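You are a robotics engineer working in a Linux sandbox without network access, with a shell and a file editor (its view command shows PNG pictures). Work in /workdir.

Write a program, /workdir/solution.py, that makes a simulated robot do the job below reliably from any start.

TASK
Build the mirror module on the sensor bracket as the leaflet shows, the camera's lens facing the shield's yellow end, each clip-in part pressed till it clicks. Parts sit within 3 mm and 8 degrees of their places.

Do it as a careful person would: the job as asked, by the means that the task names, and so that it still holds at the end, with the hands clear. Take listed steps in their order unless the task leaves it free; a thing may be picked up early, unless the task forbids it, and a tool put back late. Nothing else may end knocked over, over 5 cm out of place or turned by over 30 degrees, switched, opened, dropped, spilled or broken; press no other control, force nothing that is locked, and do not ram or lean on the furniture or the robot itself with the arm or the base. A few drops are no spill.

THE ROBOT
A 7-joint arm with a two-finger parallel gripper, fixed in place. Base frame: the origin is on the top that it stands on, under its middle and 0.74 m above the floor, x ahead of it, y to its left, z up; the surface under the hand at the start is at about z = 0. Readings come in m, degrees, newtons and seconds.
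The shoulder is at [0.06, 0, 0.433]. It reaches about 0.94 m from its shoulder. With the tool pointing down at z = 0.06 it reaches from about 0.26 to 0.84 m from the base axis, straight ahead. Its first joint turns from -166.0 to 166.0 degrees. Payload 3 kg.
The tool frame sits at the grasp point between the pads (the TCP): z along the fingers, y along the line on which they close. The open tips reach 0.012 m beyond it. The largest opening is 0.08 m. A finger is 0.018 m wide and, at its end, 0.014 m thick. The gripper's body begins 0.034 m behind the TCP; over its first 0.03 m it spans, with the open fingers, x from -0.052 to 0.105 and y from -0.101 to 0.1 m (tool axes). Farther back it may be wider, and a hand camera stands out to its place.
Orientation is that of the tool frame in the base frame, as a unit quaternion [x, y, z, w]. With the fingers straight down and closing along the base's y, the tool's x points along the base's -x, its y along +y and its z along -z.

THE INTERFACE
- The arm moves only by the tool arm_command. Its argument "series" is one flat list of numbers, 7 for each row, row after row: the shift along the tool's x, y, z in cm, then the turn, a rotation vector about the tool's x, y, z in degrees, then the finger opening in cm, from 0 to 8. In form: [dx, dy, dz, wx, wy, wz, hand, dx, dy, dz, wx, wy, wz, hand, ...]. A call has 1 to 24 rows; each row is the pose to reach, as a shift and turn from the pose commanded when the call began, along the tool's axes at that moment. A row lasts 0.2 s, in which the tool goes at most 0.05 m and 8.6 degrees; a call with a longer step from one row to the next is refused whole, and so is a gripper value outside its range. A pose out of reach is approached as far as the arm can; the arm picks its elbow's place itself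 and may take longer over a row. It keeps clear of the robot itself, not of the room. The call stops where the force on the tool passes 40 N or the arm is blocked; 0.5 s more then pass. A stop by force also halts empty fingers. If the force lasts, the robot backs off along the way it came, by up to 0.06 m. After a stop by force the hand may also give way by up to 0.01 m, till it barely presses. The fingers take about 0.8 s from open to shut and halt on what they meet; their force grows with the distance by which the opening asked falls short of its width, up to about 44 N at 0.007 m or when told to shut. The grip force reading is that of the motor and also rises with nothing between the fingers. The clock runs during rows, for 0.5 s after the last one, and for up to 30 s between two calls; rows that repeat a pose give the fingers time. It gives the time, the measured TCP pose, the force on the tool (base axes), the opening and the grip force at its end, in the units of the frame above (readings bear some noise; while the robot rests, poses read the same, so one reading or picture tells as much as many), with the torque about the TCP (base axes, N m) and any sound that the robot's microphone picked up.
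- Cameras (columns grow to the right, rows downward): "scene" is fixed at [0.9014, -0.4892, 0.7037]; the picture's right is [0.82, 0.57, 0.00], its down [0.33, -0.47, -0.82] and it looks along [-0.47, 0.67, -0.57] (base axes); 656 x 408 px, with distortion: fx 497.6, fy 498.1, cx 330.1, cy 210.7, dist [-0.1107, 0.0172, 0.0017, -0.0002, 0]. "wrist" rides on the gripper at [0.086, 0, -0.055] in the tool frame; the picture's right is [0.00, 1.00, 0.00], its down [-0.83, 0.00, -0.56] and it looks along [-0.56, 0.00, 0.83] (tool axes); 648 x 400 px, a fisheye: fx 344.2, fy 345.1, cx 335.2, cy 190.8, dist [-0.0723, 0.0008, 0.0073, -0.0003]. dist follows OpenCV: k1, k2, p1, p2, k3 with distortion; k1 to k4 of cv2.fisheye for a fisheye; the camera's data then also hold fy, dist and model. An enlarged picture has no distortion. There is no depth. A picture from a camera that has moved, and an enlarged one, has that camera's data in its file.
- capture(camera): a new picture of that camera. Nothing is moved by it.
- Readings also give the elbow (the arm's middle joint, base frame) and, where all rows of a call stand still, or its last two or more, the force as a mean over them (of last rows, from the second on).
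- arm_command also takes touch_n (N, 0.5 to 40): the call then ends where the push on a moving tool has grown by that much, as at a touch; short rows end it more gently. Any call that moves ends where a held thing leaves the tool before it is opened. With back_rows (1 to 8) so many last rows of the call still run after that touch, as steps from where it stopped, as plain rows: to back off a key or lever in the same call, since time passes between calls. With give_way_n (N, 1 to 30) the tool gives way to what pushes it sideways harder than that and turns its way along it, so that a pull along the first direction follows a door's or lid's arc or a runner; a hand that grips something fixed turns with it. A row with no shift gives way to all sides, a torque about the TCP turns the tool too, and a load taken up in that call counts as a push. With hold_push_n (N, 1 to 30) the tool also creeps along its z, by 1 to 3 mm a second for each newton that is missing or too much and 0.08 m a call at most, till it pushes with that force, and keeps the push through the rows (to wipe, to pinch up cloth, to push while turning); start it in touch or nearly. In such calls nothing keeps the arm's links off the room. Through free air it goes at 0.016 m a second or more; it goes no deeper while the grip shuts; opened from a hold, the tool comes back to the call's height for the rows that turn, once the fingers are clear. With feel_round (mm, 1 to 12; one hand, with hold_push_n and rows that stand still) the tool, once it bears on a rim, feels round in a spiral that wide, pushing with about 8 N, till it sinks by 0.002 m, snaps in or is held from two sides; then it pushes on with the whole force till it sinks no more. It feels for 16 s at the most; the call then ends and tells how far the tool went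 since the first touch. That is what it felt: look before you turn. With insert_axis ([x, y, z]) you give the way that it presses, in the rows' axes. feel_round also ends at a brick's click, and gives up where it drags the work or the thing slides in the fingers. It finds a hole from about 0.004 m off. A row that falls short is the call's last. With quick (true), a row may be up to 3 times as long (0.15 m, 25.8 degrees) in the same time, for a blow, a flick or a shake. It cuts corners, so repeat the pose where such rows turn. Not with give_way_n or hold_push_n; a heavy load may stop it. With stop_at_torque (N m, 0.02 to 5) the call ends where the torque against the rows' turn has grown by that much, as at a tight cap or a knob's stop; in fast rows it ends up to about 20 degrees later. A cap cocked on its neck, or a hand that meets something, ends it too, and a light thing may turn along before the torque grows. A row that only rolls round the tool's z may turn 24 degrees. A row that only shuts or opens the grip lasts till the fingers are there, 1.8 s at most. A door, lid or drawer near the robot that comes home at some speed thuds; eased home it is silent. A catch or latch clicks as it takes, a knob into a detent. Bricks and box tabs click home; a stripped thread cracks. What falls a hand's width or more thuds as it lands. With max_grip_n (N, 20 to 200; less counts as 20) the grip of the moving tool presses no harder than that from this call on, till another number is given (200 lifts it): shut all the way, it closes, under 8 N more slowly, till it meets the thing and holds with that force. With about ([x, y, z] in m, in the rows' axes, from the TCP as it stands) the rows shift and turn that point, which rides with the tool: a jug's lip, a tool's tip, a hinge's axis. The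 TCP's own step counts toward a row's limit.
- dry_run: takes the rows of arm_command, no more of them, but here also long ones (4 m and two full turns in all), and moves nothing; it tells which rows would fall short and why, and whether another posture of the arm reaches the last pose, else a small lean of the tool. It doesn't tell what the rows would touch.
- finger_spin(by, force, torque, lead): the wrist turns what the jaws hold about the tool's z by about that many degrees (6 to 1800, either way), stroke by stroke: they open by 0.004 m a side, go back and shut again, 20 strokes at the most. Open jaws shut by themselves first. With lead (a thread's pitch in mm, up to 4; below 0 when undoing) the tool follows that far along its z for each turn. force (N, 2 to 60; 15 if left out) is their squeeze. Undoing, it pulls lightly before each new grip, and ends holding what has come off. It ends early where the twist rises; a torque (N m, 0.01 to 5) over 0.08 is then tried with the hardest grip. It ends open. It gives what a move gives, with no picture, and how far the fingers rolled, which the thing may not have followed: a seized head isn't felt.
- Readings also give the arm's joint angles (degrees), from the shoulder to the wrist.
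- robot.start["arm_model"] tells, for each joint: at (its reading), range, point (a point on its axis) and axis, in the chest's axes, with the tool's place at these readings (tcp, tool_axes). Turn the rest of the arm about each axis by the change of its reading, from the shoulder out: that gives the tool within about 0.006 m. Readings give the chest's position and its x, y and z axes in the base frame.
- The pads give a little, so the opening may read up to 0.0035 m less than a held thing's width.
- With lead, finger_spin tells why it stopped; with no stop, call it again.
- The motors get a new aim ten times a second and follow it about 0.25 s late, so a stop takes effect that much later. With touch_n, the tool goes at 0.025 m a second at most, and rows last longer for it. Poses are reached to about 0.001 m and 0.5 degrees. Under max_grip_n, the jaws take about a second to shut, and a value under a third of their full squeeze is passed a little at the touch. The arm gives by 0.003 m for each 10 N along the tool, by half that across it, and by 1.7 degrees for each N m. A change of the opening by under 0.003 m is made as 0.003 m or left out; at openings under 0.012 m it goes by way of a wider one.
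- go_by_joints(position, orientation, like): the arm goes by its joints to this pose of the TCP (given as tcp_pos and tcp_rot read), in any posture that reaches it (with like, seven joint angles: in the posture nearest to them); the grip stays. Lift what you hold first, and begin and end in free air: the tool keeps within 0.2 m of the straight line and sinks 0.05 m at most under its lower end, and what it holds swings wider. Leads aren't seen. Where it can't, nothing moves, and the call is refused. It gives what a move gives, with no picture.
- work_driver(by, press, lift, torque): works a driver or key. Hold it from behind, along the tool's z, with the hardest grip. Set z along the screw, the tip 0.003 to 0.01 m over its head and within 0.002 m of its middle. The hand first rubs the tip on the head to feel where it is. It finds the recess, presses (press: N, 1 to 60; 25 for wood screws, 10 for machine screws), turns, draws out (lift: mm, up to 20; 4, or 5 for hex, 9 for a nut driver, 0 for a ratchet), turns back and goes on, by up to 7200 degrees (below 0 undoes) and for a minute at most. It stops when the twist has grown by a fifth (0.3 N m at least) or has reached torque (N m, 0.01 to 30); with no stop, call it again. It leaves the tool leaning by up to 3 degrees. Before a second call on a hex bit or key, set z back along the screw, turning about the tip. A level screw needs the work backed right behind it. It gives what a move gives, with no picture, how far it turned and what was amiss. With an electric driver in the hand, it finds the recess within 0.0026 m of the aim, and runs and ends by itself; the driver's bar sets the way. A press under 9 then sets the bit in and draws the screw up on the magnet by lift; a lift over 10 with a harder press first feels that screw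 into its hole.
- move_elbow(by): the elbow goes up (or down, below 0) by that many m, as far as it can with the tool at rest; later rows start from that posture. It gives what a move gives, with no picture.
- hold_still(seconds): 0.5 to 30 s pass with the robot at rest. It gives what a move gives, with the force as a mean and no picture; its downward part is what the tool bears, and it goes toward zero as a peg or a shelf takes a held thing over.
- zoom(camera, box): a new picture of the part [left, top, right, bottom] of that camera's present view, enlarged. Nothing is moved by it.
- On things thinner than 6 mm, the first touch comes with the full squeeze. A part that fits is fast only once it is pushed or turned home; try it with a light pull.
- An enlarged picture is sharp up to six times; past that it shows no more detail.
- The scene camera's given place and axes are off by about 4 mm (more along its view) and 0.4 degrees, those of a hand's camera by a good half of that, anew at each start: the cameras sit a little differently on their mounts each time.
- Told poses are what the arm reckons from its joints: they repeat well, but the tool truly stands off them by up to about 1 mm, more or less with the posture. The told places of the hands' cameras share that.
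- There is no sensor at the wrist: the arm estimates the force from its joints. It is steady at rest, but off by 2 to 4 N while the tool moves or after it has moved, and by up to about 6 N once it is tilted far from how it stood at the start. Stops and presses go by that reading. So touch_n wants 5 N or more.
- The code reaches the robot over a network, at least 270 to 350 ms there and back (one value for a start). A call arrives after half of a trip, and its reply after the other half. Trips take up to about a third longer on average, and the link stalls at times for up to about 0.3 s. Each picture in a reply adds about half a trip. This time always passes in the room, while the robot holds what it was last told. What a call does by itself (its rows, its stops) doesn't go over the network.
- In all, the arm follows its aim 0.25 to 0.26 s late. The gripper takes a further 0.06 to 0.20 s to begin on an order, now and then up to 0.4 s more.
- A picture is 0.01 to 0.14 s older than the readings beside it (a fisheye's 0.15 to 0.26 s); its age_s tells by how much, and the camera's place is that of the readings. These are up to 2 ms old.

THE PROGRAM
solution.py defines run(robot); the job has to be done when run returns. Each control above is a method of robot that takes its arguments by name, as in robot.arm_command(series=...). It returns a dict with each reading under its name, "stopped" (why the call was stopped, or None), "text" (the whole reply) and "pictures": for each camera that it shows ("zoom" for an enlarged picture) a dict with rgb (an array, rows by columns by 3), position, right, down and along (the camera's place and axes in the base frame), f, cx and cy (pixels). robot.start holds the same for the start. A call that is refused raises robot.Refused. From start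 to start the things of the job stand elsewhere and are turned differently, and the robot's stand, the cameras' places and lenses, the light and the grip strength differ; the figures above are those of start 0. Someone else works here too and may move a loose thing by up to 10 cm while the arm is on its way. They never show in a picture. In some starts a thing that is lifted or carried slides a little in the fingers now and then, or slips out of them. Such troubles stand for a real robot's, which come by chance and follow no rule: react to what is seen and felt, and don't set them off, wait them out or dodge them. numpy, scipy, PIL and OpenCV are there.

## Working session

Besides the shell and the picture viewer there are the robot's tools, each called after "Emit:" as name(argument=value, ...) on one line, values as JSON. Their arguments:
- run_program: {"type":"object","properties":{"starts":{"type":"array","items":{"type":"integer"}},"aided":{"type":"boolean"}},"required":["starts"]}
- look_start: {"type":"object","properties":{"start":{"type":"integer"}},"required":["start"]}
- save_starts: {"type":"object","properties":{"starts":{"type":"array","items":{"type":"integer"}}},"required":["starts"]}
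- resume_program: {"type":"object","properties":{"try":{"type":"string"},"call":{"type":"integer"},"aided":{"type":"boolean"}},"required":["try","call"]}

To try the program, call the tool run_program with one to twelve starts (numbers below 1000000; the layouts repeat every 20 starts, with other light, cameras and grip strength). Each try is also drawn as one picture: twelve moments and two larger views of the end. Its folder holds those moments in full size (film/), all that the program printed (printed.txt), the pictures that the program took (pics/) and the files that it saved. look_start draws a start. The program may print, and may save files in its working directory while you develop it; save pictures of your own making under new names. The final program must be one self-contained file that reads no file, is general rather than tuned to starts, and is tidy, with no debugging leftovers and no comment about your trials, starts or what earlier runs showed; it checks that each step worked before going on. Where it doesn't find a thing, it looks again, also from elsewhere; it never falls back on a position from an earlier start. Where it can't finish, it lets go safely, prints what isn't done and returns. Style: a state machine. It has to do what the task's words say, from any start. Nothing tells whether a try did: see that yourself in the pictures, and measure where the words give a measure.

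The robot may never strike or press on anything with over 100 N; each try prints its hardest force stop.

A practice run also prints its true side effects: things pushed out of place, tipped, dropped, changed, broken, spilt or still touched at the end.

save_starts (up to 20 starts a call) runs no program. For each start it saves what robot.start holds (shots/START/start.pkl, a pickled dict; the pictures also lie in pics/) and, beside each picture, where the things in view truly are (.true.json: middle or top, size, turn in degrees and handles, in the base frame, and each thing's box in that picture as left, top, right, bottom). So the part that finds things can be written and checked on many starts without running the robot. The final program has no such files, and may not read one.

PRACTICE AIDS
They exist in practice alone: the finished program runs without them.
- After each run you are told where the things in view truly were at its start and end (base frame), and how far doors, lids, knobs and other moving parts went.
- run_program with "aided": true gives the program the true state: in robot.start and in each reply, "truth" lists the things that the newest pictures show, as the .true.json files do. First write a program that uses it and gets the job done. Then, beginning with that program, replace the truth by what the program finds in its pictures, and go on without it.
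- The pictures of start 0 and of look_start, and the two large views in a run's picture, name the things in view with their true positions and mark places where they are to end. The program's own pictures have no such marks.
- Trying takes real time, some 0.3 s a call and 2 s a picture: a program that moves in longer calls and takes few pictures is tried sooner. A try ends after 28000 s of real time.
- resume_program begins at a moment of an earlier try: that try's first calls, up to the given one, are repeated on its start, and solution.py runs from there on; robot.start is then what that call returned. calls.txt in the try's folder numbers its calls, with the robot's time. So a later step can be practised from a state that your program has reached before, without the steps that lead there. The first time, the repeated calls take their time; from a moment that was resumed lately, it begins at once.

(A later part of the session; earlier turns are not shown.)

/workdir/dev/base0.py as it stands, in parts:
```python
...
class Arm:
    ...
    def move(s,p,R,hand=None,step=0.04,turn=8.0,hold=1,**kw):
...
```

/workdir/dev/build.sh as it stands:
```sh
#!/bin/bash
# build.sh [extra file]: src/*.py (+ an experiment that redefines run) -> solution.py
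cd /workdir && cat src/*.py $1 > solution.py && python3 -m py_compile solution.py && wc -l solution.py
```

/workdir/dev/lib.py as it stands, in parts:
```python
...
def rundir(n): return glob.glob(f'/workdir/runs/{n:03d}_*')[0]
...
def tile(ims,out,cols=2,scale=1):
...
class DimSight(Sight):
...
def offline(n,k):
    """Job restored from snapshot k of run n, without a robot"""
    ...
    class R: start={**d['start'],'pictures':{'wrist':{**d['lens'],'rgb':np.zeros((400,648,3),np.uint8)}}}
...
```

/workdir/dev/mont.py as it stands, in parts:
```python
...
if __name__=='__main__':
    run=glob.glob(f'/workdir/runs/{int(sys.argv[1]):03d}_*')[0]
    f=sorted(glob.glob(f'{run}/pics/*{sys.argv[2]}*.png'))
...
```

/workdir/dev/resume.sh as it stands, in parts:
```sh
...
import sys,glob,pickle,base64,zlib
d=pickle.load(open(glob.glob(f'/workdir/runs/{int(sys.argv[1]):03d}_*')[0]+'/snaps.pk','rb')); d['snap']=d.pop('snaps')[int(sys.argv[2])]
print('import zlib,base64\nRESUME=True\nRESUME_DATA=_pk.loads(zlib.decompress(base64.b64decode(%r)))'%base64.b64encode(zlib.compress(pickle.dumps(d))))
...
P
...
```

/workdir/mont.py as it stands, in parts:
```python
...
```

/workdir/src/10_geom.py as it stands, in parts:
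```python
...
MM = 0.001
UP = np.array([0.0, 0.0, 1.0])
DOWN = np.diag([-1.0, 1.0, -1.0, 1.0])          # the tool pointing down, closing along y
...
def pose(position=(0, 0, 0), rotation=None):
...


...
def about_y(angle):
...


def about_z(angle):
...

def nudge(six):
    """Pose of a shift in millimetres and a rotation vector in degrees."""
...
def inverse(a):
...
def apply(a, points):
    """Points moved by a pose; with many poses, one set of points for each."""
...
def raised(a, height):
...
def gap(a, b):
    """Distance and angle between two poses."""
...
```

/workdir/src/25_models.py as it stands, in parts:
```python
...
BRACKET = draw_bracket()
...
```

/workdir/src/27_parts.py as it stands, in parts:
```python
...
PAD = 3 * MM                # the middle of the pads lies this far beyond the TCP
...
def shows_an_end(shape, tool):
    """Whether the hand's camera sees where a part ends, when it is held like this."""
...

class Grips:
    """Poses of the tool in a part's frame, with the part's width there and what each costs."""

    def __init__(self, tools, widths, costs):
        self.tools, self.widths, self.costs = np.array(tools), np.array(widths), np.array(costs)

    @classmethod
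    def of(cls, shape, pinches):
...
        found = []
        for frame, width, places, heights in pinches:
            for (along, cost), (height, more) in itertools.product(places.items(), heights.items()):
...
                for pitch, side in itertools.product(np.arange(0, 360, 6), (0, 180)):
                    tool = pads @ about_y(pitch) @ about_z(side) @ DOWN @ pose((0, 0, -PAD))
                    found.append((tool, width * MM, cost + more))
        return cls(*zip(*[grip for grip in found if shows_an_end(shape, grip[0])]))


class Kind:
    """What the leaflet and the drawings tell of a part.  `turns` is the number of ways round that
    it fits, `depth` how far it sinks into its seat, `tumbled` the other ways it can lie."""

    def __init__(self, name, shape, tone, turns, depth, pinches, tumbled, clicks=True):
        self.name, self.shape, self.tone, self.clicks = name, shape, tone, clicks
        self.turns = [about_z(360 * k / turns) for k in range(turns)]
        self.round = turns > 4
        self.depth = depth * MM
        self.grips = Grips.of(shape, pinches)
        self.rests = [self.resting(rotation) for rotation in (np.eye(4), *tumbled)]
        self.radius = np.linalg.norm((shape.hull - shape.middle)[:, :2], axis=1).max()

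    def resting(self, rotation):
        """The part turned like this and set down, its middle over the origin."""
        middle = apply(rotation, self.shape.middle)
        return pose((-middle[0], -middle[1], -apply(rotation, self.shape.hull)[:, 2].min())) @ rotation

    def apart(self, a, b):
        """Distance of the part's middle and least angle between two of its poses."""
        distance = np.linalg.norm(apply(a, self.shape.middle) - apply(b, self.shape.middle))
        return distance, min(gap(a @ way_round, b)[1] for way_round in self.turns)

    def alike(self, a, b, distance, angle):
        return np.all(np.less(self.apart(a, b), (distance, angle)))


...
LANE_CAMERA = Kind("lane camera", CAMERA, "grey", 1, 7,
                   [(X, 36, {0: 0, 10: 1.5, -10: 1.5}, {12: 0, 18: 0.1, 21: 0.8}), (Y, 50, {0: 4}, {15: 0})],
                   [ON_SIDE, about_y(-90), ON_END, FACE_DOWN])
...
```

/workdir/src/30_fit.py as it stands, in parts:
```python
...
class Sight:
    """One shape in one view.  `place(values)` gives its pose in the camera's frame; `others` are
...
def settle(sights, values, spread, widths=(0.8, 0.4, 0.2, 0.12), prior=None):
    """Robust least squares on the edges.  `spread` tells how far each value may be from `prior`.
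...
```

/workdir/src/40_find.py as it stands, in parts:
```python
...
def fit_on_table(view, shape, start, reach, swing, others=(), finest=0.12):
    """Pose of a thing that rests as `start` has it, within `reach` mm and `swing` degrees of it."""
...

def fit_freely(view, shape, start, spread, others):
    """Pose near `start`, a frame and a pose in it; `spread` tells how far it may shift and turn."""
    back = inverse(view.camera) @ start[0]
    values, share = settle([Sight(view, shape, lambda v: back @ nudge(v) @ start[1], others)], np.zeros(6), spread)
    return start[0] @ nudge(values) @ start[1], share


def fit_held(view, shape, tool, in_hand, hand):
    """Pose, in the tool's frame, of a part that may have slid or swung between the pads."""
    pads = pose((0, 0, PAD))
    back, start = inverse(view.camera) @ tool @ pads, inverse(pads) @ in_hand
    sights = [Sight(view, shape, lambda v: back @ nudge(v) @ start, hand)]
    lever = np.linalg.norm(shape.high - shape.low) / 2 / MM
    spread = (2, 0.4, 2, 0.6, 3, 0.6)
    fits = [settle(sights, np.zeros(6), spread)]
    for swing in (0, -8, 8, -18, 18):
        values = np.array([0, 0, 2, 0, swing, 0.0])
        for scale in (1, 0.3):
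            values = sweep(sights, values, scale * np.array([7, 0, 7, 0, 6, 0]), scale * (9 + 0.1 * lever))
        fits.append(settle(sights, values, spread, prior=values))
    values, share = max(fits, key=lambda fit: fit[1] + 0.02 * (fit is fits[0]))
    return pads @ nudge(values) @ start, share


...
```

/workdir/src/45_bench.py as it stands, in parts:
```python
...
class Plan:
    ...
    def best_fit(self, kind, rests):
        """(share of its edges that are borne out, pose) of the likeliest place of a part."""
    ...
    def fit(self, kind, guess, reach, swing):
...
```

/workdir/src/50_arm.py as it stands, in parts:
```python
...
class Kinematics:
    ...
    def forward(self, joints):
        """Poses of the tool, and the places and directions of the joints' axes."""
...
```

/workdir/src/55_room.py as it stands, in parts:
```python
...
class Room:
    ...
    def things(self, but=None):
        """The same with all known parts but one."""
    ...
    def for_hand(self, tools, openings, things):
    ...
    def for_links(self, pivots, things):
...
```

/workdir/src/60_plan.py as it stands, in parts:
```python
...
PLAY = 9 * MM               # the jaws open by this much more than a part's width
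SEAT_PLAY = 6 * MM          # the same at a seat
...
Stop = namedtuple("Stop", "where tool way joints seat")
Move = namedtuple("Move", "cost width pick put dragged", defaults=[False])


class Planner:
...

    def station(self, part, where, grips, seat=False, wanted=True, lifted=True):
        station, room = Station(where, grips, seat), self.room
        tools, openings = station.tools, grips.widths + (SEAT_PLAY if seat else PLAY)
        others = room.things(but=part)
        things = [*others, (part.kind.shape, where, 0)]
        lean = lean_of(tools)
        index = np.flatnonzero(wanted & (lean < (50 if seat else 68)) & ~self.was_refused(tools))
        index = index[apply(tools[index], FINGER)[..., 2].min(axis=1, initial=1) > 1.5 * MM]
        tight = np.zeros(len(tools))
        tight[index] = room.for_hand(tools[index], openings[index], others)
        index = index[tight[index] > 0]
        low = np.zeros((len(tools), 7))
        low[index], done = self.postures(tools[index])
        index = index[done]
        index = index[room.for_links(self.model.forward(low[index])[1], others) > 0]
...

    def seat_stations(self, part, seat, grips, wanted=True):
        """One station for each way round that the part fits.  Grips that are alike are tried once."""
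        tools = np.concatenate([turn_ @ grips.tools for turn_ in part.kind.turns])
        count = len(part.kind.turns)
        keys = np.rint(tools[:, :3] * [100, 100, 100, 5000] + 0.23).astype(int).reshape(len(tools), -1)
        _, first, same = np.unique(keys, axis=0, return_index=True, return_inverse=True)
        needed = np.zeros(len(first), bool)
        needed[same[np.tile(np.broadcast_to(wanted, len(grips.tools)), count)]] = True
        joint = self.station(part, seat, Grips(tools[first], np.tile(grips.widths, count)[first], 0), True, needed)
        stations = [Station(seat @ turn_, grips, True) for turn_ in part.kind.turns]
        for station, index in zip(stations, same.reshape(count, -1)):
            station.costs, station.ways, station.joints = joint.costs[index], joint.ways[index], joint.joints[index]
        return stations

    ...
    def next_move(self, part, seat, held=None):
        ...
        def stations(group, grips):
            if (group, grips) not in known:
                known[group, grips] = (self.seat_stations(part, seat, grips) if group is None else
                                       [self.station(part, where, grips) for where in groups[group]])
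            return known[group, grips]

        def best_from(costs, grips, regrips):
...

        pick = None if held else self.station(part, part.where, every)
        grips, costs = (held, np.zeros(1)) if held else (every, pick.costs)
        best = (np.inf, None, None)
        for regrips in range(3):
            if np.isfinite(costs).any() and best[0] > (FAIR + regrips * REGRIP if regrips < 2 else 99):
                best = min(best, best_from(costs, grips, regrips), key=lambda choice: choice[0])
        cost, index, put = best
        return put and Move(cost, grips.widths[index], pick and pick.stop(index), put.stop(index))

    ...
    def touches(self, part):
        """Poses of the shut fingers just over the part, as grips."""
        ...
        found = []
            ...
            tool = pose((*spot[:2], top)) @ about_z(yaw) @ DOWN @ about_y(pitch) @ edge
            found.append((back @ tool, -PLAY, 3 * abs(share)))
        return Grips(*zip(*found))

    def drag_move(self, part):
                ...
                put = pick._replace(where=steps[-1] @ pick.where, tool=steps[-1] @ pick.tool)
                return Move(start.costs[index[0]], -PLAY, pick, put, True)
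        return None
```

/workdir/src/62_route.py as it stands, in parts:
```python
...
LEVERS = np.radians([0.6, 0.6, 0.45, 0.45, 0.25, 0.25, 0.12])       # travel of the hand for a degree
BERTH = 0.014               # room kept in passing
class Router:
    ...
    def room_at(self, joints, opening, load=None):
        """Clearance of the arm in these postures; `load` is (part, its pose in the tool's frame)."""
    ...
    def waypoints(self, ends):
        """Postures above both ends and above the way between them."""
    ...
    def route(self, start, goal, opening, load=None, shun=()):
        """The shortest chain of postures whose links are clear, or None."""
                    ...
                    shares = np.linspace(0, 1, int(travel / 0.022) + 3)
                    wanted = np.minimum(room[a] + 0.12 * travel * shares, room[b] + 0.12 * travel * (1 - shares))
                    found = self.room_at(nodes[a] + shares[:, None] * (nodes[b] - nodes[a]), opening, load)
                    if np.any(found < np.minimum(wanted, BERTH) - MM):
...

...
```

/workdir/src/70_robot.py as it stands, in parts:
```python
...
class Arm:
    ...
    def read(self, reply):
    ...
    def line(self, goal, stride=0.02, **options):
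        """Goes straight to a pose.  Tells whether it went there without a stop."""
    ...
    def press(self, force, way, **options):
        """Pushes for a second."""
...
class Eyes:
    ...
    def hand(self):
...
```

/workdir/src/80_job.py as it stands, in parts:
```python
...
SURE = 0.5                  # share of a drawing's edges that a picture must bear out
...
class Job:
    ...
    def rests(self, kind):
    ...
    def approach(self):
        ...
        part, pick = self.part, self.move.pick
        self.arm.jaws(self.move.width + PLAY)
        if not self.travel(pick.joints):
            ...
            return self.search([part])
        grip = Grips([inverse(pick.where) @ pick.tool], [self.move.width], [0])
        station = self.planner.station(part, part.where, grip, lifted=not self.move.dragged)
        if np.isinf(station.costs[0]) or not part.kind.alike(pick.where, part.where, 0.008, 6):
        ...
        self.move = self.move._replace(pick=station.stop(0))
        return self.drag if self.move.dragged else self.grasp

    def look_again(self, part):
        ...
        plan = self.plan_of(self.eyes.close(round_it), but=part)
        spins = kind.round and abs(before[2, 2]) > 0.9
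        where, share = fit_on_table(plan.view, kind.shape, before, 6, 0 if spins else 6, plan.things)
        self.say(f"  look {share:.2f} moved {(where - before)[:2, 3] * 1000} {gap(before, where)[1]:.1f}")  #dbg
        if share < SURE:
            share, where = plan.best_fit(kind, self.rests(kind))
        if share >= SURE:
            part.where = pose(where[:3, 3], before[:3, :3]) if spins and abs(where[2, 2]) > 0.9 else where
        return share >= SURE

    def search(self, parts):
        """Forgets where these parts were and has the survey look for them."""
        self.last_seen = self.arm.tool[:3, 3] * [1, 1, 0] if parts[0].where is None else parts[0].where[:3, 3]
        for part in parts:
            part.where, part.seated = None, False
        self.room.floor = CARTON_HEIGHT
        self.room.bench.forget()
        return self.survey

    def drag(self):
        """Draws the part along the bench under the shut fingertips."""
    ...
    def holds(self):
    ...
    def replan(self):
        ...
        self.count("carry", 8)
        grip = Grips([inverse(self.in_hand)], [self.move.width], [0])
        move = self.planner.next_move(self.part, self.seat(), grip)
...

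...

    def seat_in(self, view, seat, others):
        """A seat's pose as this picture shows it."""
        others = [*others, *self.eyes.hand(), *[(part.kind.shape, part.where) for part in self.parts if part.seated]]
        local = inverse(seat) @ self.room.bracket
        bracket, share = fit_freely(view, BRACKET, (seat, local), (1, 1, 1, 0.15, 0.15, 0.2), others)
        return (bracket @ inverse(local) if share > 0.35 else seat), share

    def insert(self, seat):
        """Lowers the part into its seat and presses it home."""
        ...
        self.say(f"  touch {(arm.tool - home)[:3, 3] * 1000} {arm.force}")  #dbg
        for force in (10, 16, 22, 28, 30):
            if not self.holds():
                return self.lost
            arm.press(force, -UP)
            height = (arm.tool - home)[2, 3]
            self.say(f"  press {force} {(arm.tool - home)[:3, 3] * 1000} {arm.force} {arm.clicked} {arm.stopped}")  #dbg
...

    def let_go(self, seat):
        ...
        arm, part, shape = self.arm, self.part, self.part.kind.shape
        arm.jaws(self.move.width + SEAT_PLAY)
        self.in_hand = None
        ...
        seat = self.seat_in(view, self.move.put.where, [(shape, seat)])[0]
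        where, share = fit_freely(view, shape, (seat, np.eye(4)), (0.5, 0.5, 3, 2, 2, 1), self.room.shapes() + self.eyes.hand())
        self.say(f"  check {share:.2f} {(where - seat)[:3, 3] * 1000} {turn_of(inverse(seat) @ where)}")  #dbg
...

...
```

Emit:
run_program(starts=[0,17], aided=true)

```text
start 0: the program ran to its end; ended at 568 s after 299 calls; force stops 1, the hardest at 40 N; side effects: none; picture: runs/014_start0/film.png
truly, at the start (base frame, m): sensor lens middle [0.592, -0.004, 0.006], turned 158.0 degrees; glare shield middle [0.208, 0.146, 0.011], turned -179.0 degrees; lane camera middle [0.329, 0.084, 0.011], turned 33.0 degrees; light sensor middle [0.623, 0.239, 0.008], turned -10.0 degrees; humidity sensor middle [0.65, 0.139, 0.009], turned -119.0 degrees; sensor cover middle [0.198, 0.287, 0.018], turned -71.0 degrees; sensor cover middle [0.024, 0.38, 0.018], turned 3.0 degrees; mirror stem middle [0.542, 0.148, 0.012], turned 114.0 degrees; mirror head middle [0.675, 0.349, 0.013], turned -170.0 degrees; leaflet middle [0.442, 0.594, 0.133], turned -4.0 degrees
truly, at the end (base frame, m): sensor cover middle [0.483, 0.3, 0.04], turned 0.0 degrees; sensor cover middle [0.397, 0.3, 0.04], turned 0.0 degrees; mirror stem middle [0.44, 0.203, 0.053], turned 180.0 degrees; mirror head middle [0.44, 0.203, 0.087], turned -180.0 degrees; leaflet middle [0.442, 0.594, 0.133], turned -4.0 degrees
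step 9

start 17: the program ran to its end; ended at 662 s after 335 calls; force stops 0; side effects: mm stem is still touched; picture: runs/014_start17/film.png
truly, at the start (base frame, m): sensor lens middle [0.504, 0.024, 0.006], turned 7.0 degrees; glare shield middle [0.396, 0.229, 0.011], turned -83.0 degrees; lane camera middle [0.65, 0.447, 0.011], turned -126.0 degrees; light sensor middle [0.339, 0.142, 0.008], turned -127.0 degrees; humidity sensor middle [0.424, 0.14, 0.009], turned -134.0 degrees; sensor cover middle [0.474, 0.377, 0.018], turned 32.0 degrees; sensor cover middle [0.758, 0.485, 0.018], turned -150.0 degrees; mirror stem middle [0.208, 0.107, 0.012], turned -76.0 degrees; mirror head middle [0.34, -0.083, 0.013], turned -125.0 degrees
truly, at the end (base frame, m): sensor cover middle [0.639, 0.214, 0.04], turned 45.0 degrees; sensor cover middle [0.578, 0.153, 0.04], turned -135.0 degrees; mirror stem middle [0.541, 0.252, 0.123], turned -135.0 degrees; mirror head middle [0.34, -0.083, 0.013], turned -125.0 degrees; leaflet middle [0.889, 0.096, 0.133], turned -148.0 degrees
 line_up
    self.count("line up", 12)
    ~~~~~~~~~~^^^^^^^^^^^^^^^
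  File "solution.py", line 1496, in count
    raise Stuck(f"too many tries to {what}")
<run_path>.Stuck: too many tries to line up

step 7
```

```bash
cd /workdir; sed -n '/== mirror stem/,$p' runs/014_start0/log.txt | cut -c1-130; grep -n -B1 -A1 "NO ROUTE\|LOST\|passed" runs/014_start0/log.txt | head -20; echo; sed -n '/w -9/,$p' runs/014_start17/log.txt | cut -c1-130 | head -70
```

```text
 390 == mirror stem: cost 11.1 w 61 lean 3 > 3 seat False
 400   look 0.49 moved [-0.22  0.04] 0.2
 407   grasp off [ 0.47 -0.03 -0.44] width 59.8
 414   in hand 0.55 [-0.26 -0.36  0.12] [ 0.19  0.1  -0.17]
 418   set down [0.67 0.54 0.3 ] [-0.4  1.4 -1.3]
 421 -- snap 13 call 224
 421 == mirror stem: cost 6.0 w 18 lean 51 > 42 seat False
 431   look 0.76 moved [1.38 0.88] 0.1
 438   grasp off [-0.32  0.08 -0.2 ] width 17.3
 449   in hand 0.59 [ 1.03 -0.08 -1.52] [ 0.1  -0.02 -0.13]
 453   set down [ 1.11 -0.05 -0.19] [ 0.2 -1.2  0.6]
 456 -- snap 14 call 239
 456 == mirror stem: cost 0.2 w 16 lean 0 > 0 seat True
 468   look 0.58 moved [0.58 0.52] 1.3
 473   grasp failed stopped in row 3: the force on the tool changed by as much as was asked; the commanded pose now lies on the ro
 474 survey: 5110 open, worth 0.95, missing ['mirror stem']
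 477    mirror stem=0.90
 477 survey: 2558 open, worth 0.11, missing []
 477 -- snap 15 call 250
 477 == mirror stem: cost 0.2 w 16 lean 0 > 0 seat True
 482   look 0.58 moved [-0.33  0.16] 0.1
 487   grasp failed stopped in row 3: the force on the tool changed by as much as was asked; the commanded pose now lies on the ro
 488 survey: 5110 open, worth 0.95, missing ['mirror stem']
 491    mirror stem=0.91
 491 survey: 2551 open, worth 0.11, missing []
 491 -- snap 16 call 258
 491 == mirror stem: cost 0.2 w 16 lean 0 > 0 seat True
 498   look 0.55 moved [-0.54 -0.19] 0.1
 505   grasp off [0.21 0.29 0.  ] width 15.4
 514   in hand 0.64 [-0.07  0.13 -0.79] [-0.03 -0.44 -0.07]
 514   seat 0.81 [-0.21  0.19 -0.08] [0.01 0.   0.02]
 519   over [-0.45  0.39 12.37] [ 0.36 -0.09 -0.38]
 521   touch [-0.15  0.09  1.67] [ 0.7  1.1 -2. ]
 523   press 10 [-0.05  0.09  1.37] [-3.2 -0.7  9.6] False None
 525   press 16 [-0.05  0.19  1.27] [-4.9 -1.6 15.2] False None
 527   press 22 [-0.45 -0.01  0.77] [-5.5 -2.4 21.7] True None
 530   check 0.58 [-0.2   0.01  0.68] [-0.03 -0.11 -0.01]
 530 -- snap 17 call 278
 530 == mirror head: cost 0.3 w 56 lean 0 > 0 seat True
 536   look 0.78 moved [-0.28 -0.29] 0.0
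 543   grasp off [-0.2  -0.32 -0.1 ] width 56.0
 551   in hand 0.65 [ 0.46  0.43 -0.39] [-0.01  0.04  0.01]
 551   seat 0.00 [0. 0. 0.] [0. 0. 0.]
 556   over [-0.1  -0.23  9.79] [-0.11 -0.07  0.35]
 557   touch [-0.5   0.37  7.79] [ 0.5 -0.4 -0.2]
 559   press 10 [-0.4   0.47  6.29] [-0.3 -1.9  7.7] False None
 561   press 16 [-0.6   0.37  3.99] [-3.6 -2.1 13.9] False None
      [562] stopped in row 3: the force on the tool passed its limit at 40 N (the readings are from after the stop); the commanded
 562   press 22 [-0.5   0.27  0.59] [ 0.1 -1.2 -3.4] True stopped in row 3: the force on the tool passed its limit at 40 N (the re
 566   check 0.82 [-0.06  0.16  0.54] [-0.37  0.12  0.21]
 566 -- snap 18 call 298
111- 312 == sensor cover: cost 1.5 w 56 lean 6 > 6 seat True
112: 314    NO ROUTE snap 8
113- 314 -- snap 9 call 167
--
186- 561   press 16 [-0.6   0.37  3.99] [-3.6 -2.1 13.9] False None
187:      [562] stopped in row 3: the force on the tool passed its limit at 40 N (the readings are from after the stop); the commanded pose is now the measured one
188: 562   press 22 [-0.5   0.27  0.59] [ 0.1 -1.2 -3.4] True stopped in row 3: the force on the tool passed its limit at 40 N (the readings are from after the stop); the commanded pose is now the measured one
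189- 566   check 0.82 [-0.06  0.16  0.54] [-0.37  0.12  0.21]

 336 == sensor cover: cost 1.5 w -9 lean 32 > 32 seat False
 345   look 0.91 moved [-0.13  0.21] 0.1
 353   drag touch [ 0.96  0.9  -1.85] [-0.7 -2.  -0.4]
 357   drag end [ 0.43  0.21 -2.15] [ 1.  -0.9  6. ]
 360   look 0.92 moved [-0.16 -0.21] 0.4
 360 -- snap 8 call 188
 360 == sensor cover: cost 0.0 w 56 lean 0 > 0 seat True
 366   look 0.93 moved [-0.44 -0.44] 0.0
 374   grasp off [0.22 0.21 0.2 ] width 55.4
 381   in hand 0.81 [-0.28  0.53 -0.61] [-0.02 -0.16 -0.12]
 381   seat 0.67 [ 0.35 -0.27  0.17] [-0.02 -0.01 -0.04]
 386   over [-0.58 -0.04  7.64] [-0.25  0.16  0.18]
 388   touch [-0.48  0.06  1.44] [ 0.  -1.4 -0.1]
 389   press 10 [-0.08  0.16  1.24] [-2.8 -2.   7.7] False None
 391   press 16 [-0.78  0.06  0.24] [-6.7 -3.8 14.6] True None
 395   check 0.95 [ 0.05 -0.02  0.36] [-0.05  0.08 -0.01]
 395 -- snap 9 call 207
 395 == mirror stem: cost 10.9 w 18 lean 33 > 33 seat False
 407   look 0.70 moved [-0.04  0.21] 0.0
 414   grasp off [ 0.54  0.85 -0.18] width 17.3
 422   in hand 0.60 [-0.08 -0.51  0.14] [-0.09  0.34 -0.  ]
 426   set down [0.31 0.94 0.39] [ 0.5 -1.8  0.5]
 428 -- snap 10 call 221
 428 == mirror stem: cost 6.1 w 18 lean 33 > 60 seat False
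 439   look 0.70 moved [0.08 1.53] 0.1
 446   grasp off [-0.38 -0.28 -0.64] width 17.3
 459   in hand 0.98 [ 0.14 -0.49  0.85] [-0.07  0.23 -0.32]
 463   set down [1.63 1.14 0.29] [ 1.6 -0.6  0.2]
 466 -- snap 11 call 237
 466 == mirror stem: cost 0.2 w 16 lean 0 > 0 seat True
 472   look 0.59 moved [1.97 1.1 ] 0.0
 479   grasp off [-0.07 -0.42 -0.3 ] width 15.4
 486   in hand 0.66 [-0.46 -0.49 -0.4 ] [ 0.02 -0.4  -0.09]
 500   in hand 0.62 [-0.79  1.12  0.39] [0.04 0.4  0.05]
 504   set down [0.44 0.23 0.21] [-0.3 -1.6  0.4]
 507 -- snap 12 call 257
 507 == mirror stem: cost 0.2 w 16 lean 0 > 0 seat True
 508   look 0.63 moved [0.89 0.18] 0.3
 515   grasp off [-0.63  0.71 -0.9 ] width 15.4
 526   in hand 0.59 [ 1.3  -0.87  0.24] [ 0.09  0.   -0.12]
 537   in hand 0.67 [-1.02  0.75  0.4 ] [0.03 0.18 0.02]
 541   set down [ 0.26 -0.04  0.07] [ 0.  -0.9 -1.1]
 544 -- snap 13 call 275
 544 == mirror stem: cost 0.2 w 16 lean 0 > 0 seat True
 550   look 0.59 moved [ 0.32 -0.3 ] 0.2
 557   grasp off [ 0.6  -0.41  0.  ] width 15.4
 565   in hand 0.63 [-0.93 -0.73  0.18] [-0.06  0.09 -0.07]
 574   in hand 0.65 [ 1.1   0.38 -0.65] [-0.05 -0.94  0.02]
 578   set down [0.16 0.67 0.69] [-0.3  0.1  1. ]
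 581 -- snap 14 call 293
 581 == mirror stem: cost 0.2 w 16 lean 0 > 0 seat True
 582   look 0.57 moved [0.54 0.7 ] 0.0
 589   grasp off [-0.34 -0.27 -0.5 ] width 15.4
 596   in hand 0.66 [ 0.5  -0.73 -0.1 ] [-0.32 -0.69 -0.14]
 605   in hand 0.68 [-0.7   0.09 -0.01] [ 0.18  0.13 -0.05]
 609   set down [0.9  0.39 0.91] [ 0.8 -2.2  0.6]
 612 -- snap 15 call 310
 612 == mirror stem: cost 0.2 w 16 lean 0 > 0 seat True
 619   look 0.57 moved [ 0.78 -0.02] 0.3
 626   grasp off [ 0.67  0.52 -0.4 ] width 15.4
 634   in hand 0.65 [-0.1  -0.64  0.04] [ 0.19 -0.35 -0.13]
 643   in hand 0.67 [ 0.81  0.42 -0.21] [ 0.08 -0.19  0.06]
 647   set down [0.12 0.02 0.98] [ 1.3 -1.2  0.5]
 650 -- snap 16 call 328
 650 == mirror stem: cost 0.2 w 16 lean 0 > 0 seat True
 652   look 0.56 moved [0.38 0.26] 0.1
 659   grasp off [-0.66  0.18 -0.4 ] width 15.7
Traceback (most recent call last):
  File "solution.py", line 1910, in run
    job.run()
```

View /workdir/runs/014_start0/film.png

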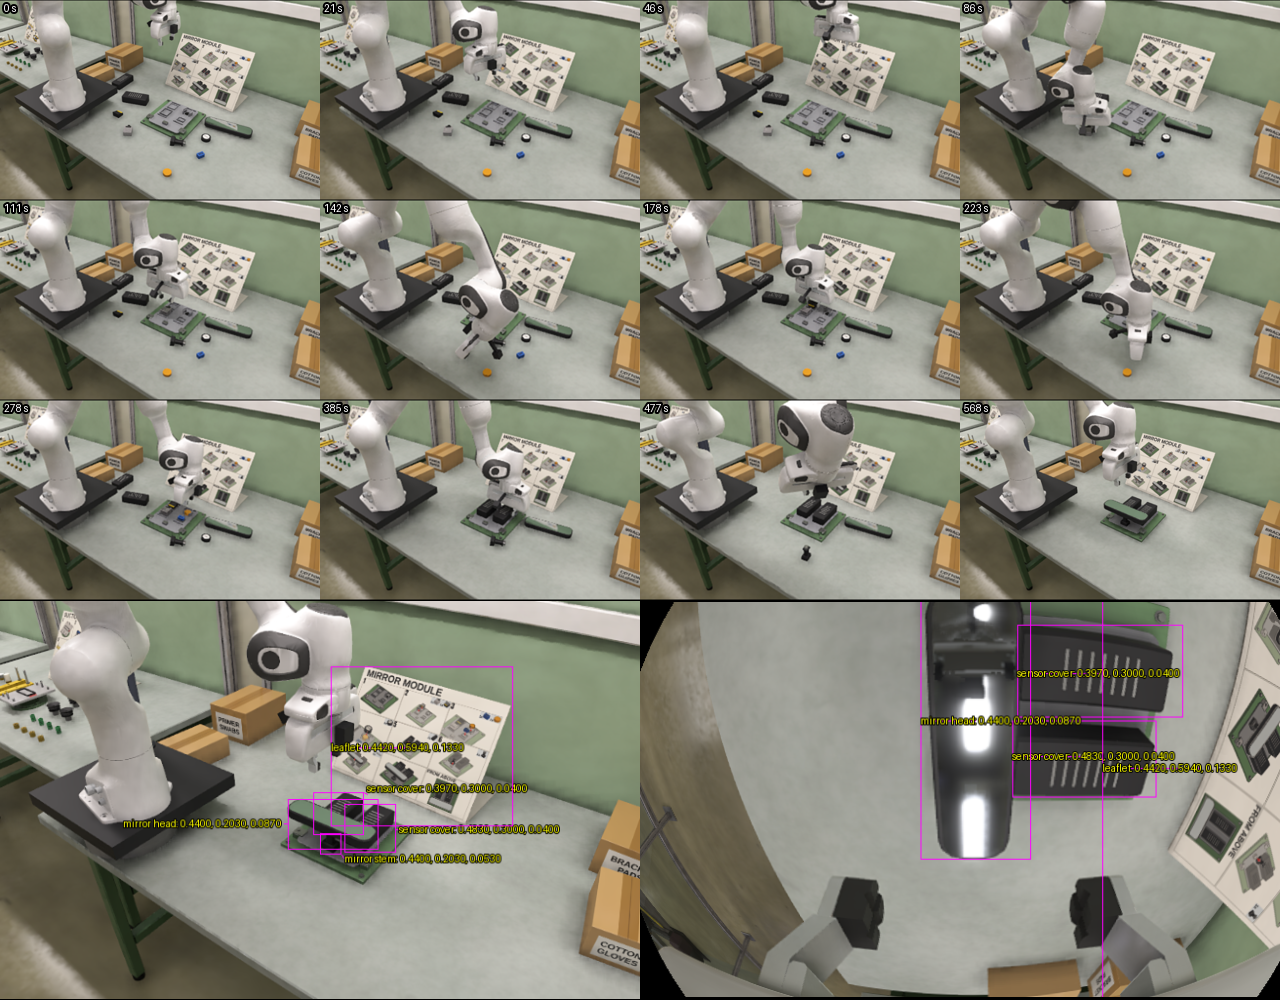

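```bash
cd /workdir
sed -i 's#^def rundir(n): .*#def rundir(n): return glob.glob(f"/workdir/runs/{n:03d}_*" if isinstance(n,int) else "/workdir/runs/%03d_start%s"%(int(n.split(".")[0]),n.split(".")[1]))[0]#' dev/lib.py
sed -i "s#run=glob.glob(f'/workdir/runs/{int(sys.argv\[1\]):03d}_\*')\[0\]#a=sys.argv[1].split('.'); run=glob.glob(f'/workdir/runs/{int(a[0]):03d}_'+('start'+a[1] if a[1:] else '*'))[0]#" dev/mont.py
sed -i "s#d=pickle.load(open(glob.glob(f'/workdir/runs/{int(sys.argv\[1\]):03d}_\*')\[0\]#a=sys.argv[1].split('.'); d=pickle.load(open(glob.glob(f'/workdir/runs/{int(a[0]):03d}_'+('start'+a[1] if a[1:] else '*'))[0]#" dev/resume.sh
python3 dev/mont.py 14.0 zoom -6: pics/v.png 3 0.7
```

```text
(no output)
```

View /workdir/pics/v.png

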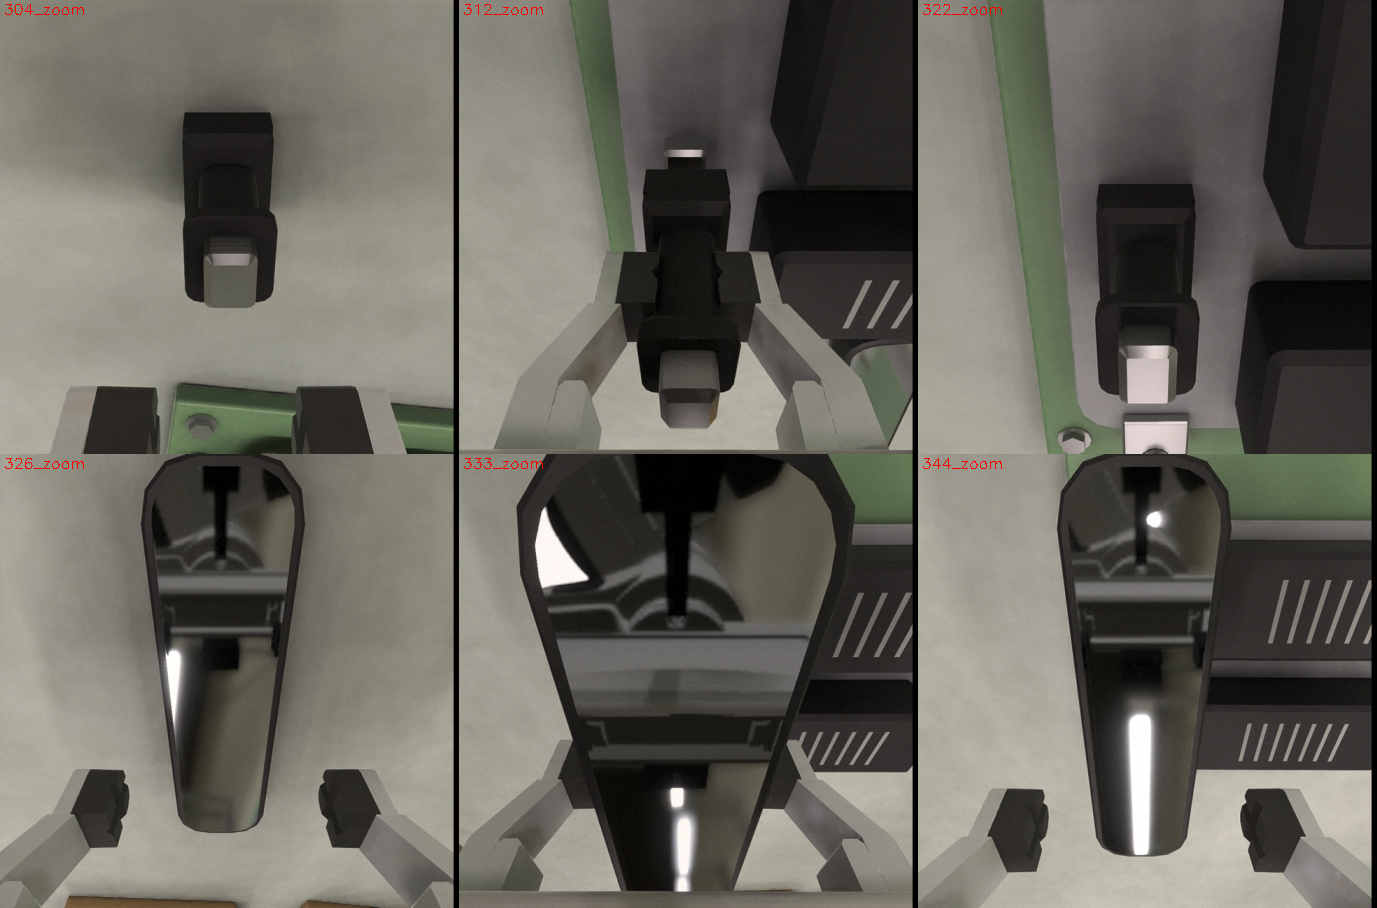

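```bash
cd /workdir; cat > /tmp/q.py <<'E'
exec(open('/workdir/dev/lib.py').read())
job,s=offline(sys.argv[1],int(sys.argv[2])); R=job.router; load=None if job.in_hand is None else (job.part,job.in_hand)
print(s['tag'],s['joints'],s['goal'],s['opening'])
n=np.vstack([s['joints'],s['goal']]); print('room',R.room_at(n,s['opening'],load))
tools,piv,_=R.model.forward(n); print(tools[:,:3,3]); th=job.room.things()
print('hand',job.room.for_hand(tools,s['opening'],th),'links',job.room.for_links(piv,th))
W=R.waypoints(n); r=R.room_at(W,s['opening'],load); print(len(W),(r>BERTH).sum())
import time;t=time.time();print(R.route(s['joints'],s['goal'],s['opening'],load),time.time()-t)
for w in W[np.argsort(np.abs(W-n[1])@LEVERS)[:4]]:
    sh=np.linspace(0,1,12)[:,None]; print(w.round(),(R.room_at(n[1]+sh*(w-n[1]),s['opening'],load)*1000).round())
E
python3 /tmp/q.py 14.0 8
```

```text
travel [ 37.2  32.5   0.1 128.1  -0.2  19.5  37.6] [  96.273   24.402   -0.765  161.21    -0.22   -11.61  -177.158] 0.065
room [0.02  0.004]
[[0.484 0.322 0.113]
 [0.027 0.358 0.1  ]]
hand [0.02  0.004] links [0.02 0.02]
36 36
None 0.26616477966308594
[  96.   17.   -1.  157.   -0.   -0. -177.] [ 4.  4.  4.  6.  9. 13. 16. 20. 20. 20. 20. 20.]
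[  97.   14.   -1.  164.   -0.   -5. -177.] [ 4.  4.  4.  7. 11. 14. 18. 20. 20. 20. 20. 20.]
[  97.   14.   -1.  164.   -0.   -5. -177.] [ 4.  4.  4.  7. 11. 14. 18. 20. 20. 20. 20. 20.]
[  97.    4.   -1.  160.   -1.   10. -177.] [ 4.  4. 13. 20. 20. 20. 20. 20. 20. 20. 20. 20.]
```

```bash
cd /workdir; python3 - <<'E'
p='src/62_route.py'; s=open(p).read()
s=s.replace('''                    wanted = np.minimum(room[a] + 0.12 * travel * shares, room[b] + 0.12 * travel * (1 - shares))
''','''                    wanted = np.minimum(*[room[end] + 0.12 * np.maximum(travel * away - 0.08, 0)
                                          for end, away in ((a, shares), (b, 1 - shares))])
''')
open(p,'w').write(s)

p='src/27_parts.py'; s=open(p).read()
a=s.index("class Grips:"); b=s.index("class Kind:")
s=s[:a]+'''class Grips(namedtuple("Grips", "tools widths spans costs")):
    """Poses of the tool in a part's frame, each with the part's width between the pads, the width
    that the fingers have to pass, and a cost."""

    @classmethod
    def listed(cls, rows):
        return cls(*map(np.array, zip(*rows)))

    @classmethod
    def of(cls, shape, pinches):
        """`pinches` are (frame, width, {place along the face: cost}, {height: cost})."""
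        found = []
        for frame, width, places, heights in pinches:
            span = max(width * MM, np.ptp(apply(inverse(frame), shape.hull)[:, 1]))
            for (along, cost), (height, more) in itertools.product(places.items(), heights.items()):
                pads = frame @ pose((-along * MM, 0, height * MM))
                for pitch, side in itertools.product(np.arange(0, 360, 6), (0, 180)):
                    tool = pads @ about_y(pitch) @ about_z(side) @ DOWN @ pose((0, 0, -PAD))
                    found.append((tool, width * MM, span, cost + more))
        return cls.listed(grip for grip in found if shows_an_end(shape, grip[0]))


'''+s[b:]
s=s.replace("(Y, 50, {0: 4}, {15: 0})","(pose((0, 4 * MM, 0)), 50, {0: 4}, {15: 0})")
open(p,'w').write(s)

p='src/60_plan.py'; s=open(p).read()
s=s.replace('''Move = namedtuple("Move", "cost width pick put dragged", defaults=[False])
''','''

class Move(namedtuple("Move", "cost width span pick put")):
    """A part is taken at one stop and put at the other; with no width, it is dragged there."""

    def grip(self, tool):
        return Grips.listed([(tool, self.width, self.span, 0)])
''')
s=s.replace("grips.widths + (SEAT_PLAY if seat else PLAY)","grips.spans + (SEAT_PLAY if seat else PLAY)")
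s=s.replace("Grips(tools[first], np.tile(grips.widths, count)[first], 0)","Grips(tools[first], None, np.tile(grips.spans, count)[first], None)")
s=s.replace('''            if (group, grips) not in known:
                known[group, grips] = (self.seat_stations(part, seat, grips) if group is None else
                                       [self.station(part, where, grips) for where in groups[group]])
            return known[group, grips]
''','''            key = group, grips is held
            if key not in known:
                known[key] = (self.seat_stations(part, seat, grips) if group is None else
                              [self.station(part, where, grips) for where in groups[group]])
            return known[key]
''')
s=s.replace("Move(cost, grips.widths[index], pick","Move(cost, grips.widths[index], grips.spans[index], pick")
s=s.replace("found.append((back @ tool, -PLAY, 3 * abs(share)))\n        return Grips(*zip(*found))","found.append((back @ tool, 0, -PLAY, 3 * abs(share)))\n        return Grips.listed(found)")
s=s.replace("Move(start.costs[index[0]], -PLAY, pick, put, True)","Move(start.costs[index[0]], 0, -PLAY, pick, put)")
s=s.replace('''def seat_stations(self, part, seat, grips, wanted=True):''','''def seat_stations(self, part, seat, grips):''')
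s=s.replace('''        needed = np.zeros(len(first), bool)
        needed[same[np.tile(np.broadcast_to(wanted, len(grips.tools)), count)]] = True
''','').replace(", True, needed)",", True)").replace("seat=False, wanted=True, lifted=True","seat=False, lifted=True").replace("np.flatnonzero(wanted & (lean","np.flatnonzero((lean")
open(p,'w').write(s)

p='src/40_find.py'; s=open(p).read()
a=s.index("def fit_freely"); b=s.index("def fit_held")
s=s[:a]+'''def fit_freely(view, things, about, spread, others):
    """How some things, (shape, pose), have to shift and turn together about a pose to match a picture."""
    def placer(where):
        return lambda values: back @ nudge(values) @ inverse(about) @ where

    back = inverse(view.camera) @ about
    sights = [Sight(view, shape, placer(where), [*others, *things[:k], *things[k + 1:]])
              for k, (shape, where) in enumerate(things)]
    values, share = settle(sights, np.zeros(6), spread)
    return about @ nudge(values), share


'''+s[b:]
open(p,'w').write(s)

p='src/80_job.py'; s=open(p).read()
s=s.replace("self.move.width + PLAY","self.move.span + PLAY").replace("self.move.width + SEAT_PLAY","self.move.span + SEAT_PLAY")
s=s.replace("Grips([inverse(pick.where) @ pick.tool], [self.move.width], [0])","self.move.grip(inverse(pick.where) @ pick.tool)")
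s=s.replace("Grips([inverse(self.in_hand)], [self.move.width], [0])","self.move.grip(inverse(self.in_hand))")
s=s.replace("lifted=not self.move.dragged","lifted=self.move.width > 0").replace("self.drag if self.move.dragged else self.grasp","self.grasp if self.move.width else self.drag")
a=s.index("    def seat_in"); b=s.index("    def insert")
s=s[:a]+'''    def seat_in(self, view, seat, others):
        """A seat's pose as this picture shows it."""
        built = [(BRACKET, self.room.bracket), *[(part.kind.shape, part.where) for part in self.parts if part.seated]]
        seen, share = fit_freely(view, built, seat, (0.6, 0.6, 0.6, 0.15, 0.15, 0.2), others + self.eyes.hand())
        return (seen if share > 0.35 else seat), share

'''+s[b:]
s=s.replace("fit_freely(view, shape, (seat, np.eye(4)), (0.5","fit_freely(view, [(shape, seat)], seat, (0.5")
s=s.replace('''        for force in (10, 16, 22, 28, 30):
            if not self.holds():
                return self.lost
            arm.press(force, -UP)
''','''        for force in (12, 20, 27, 30):
            if not self.holds():
                return self.lost
            arm.line(raised(arm.tool, -0.022), 0.001, touch_n=force)
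''')
open(p,'w').write(s)
E
dev/build.sh dev/log.py; python3 - <<'E'
exec(open('/workdir/dev/lib.py').read())
print([os.path.basename(f) for f in sorted(glob.glob(rundir(13)+'/pics/*.png'))][19:30])
E
python3 dev/mont.py 13 zoom 16:22 pics/v.png 3 0.6
```

```text
1927 solution.py
['039_wrist.png', '042_wrist.png', '043_zoom.png', '048_wrist.png', '053_zoom.png', '062_zoom.png', '074_zoom.png', '079_zoom.png', '091_wrist.png', '092_zoom.png', '097_zoom.png']
```

View /workdir/pics/v.png

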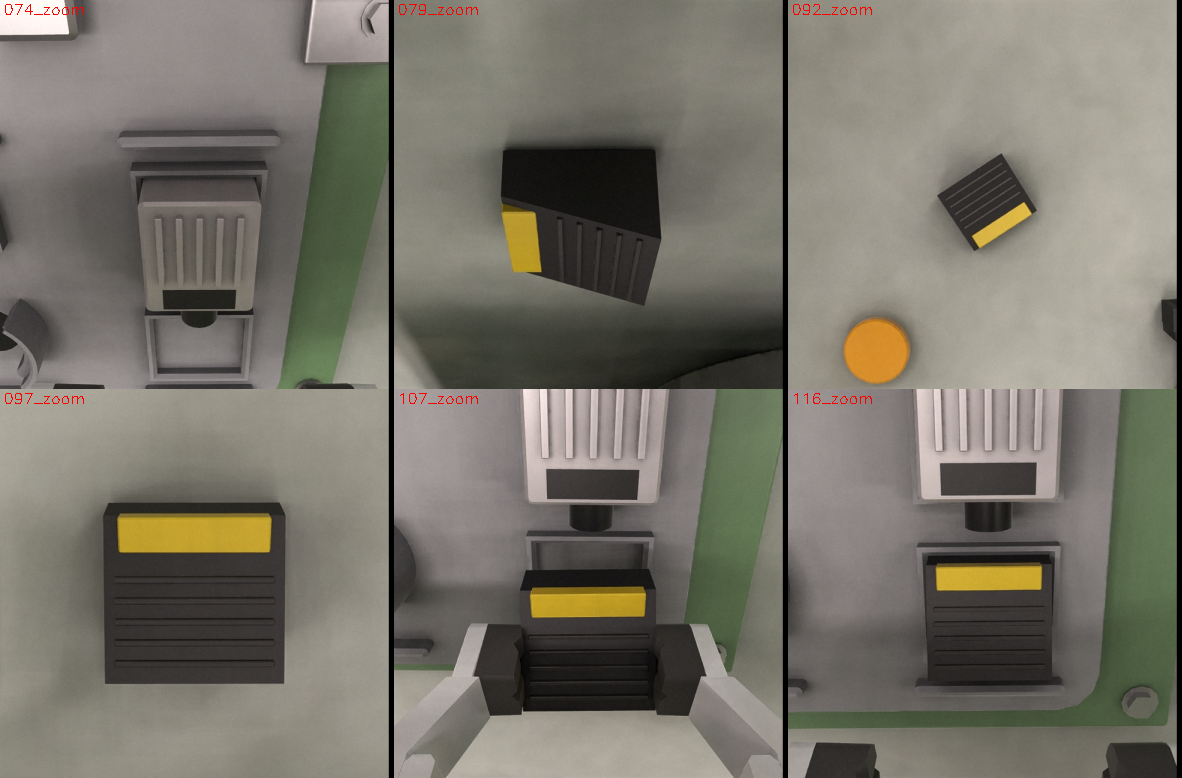

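```bash
cd /workdir; python3 - <<'E'
p='src/80_job.py'; s=open(p).read()
a=s.index("        spins = kind.round and"); b=s.index("    def search(")
s=s[:a]+'''        spins = kind.round and abs(before[2, 2]) > 0.9
        middle = pose(apply(before, kind.shape.middle))
        starts = [middle @ about_z(angle) @ inverse(middle) @ before for angle in ([0] if spins else [0, 90, 180, 270])]
        fits = [fit_on_table(plan.view, kind.shape, start, 6, 0 if spins else 6, plan.things) for start in starts]
        where, share = max(fits, key=lambda fit: fit[1] + 0.04 * (fit is fits[0]))
        if share < SURE:
            share, where = plan.best_fit(kind, self.rests(kind))
        self.say(f"  look {[round(f[1], 2) for f in fits]} {share:.2f}")  #dbg
        if share < SURE:
            return False
        if spins and abs(where[2, 2]) > 0.9:
            where = pose(where[:3, 3], before[:3, :3])
        upright_frame = pose(where[:3, 3])
        shift, share = fit_freely(plan.view, [(kind.shape, where)], upright_frame, (3, 3, 0.4, 0.01, 0.01, 0.01), plan.things)
        part.where = shift @ inverse(upright_frame) @ where
        self.say(f"    {share:.2f} moved {(part.where - before)[:3, 3] * 1000} {gap(before, where)[1]:.1f}")  #dbg
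        return True

'''+s[b:]
open(p,'w').write(s)
E
dev/build.sh dev/log.py
```

```text
1936 solution.py
```

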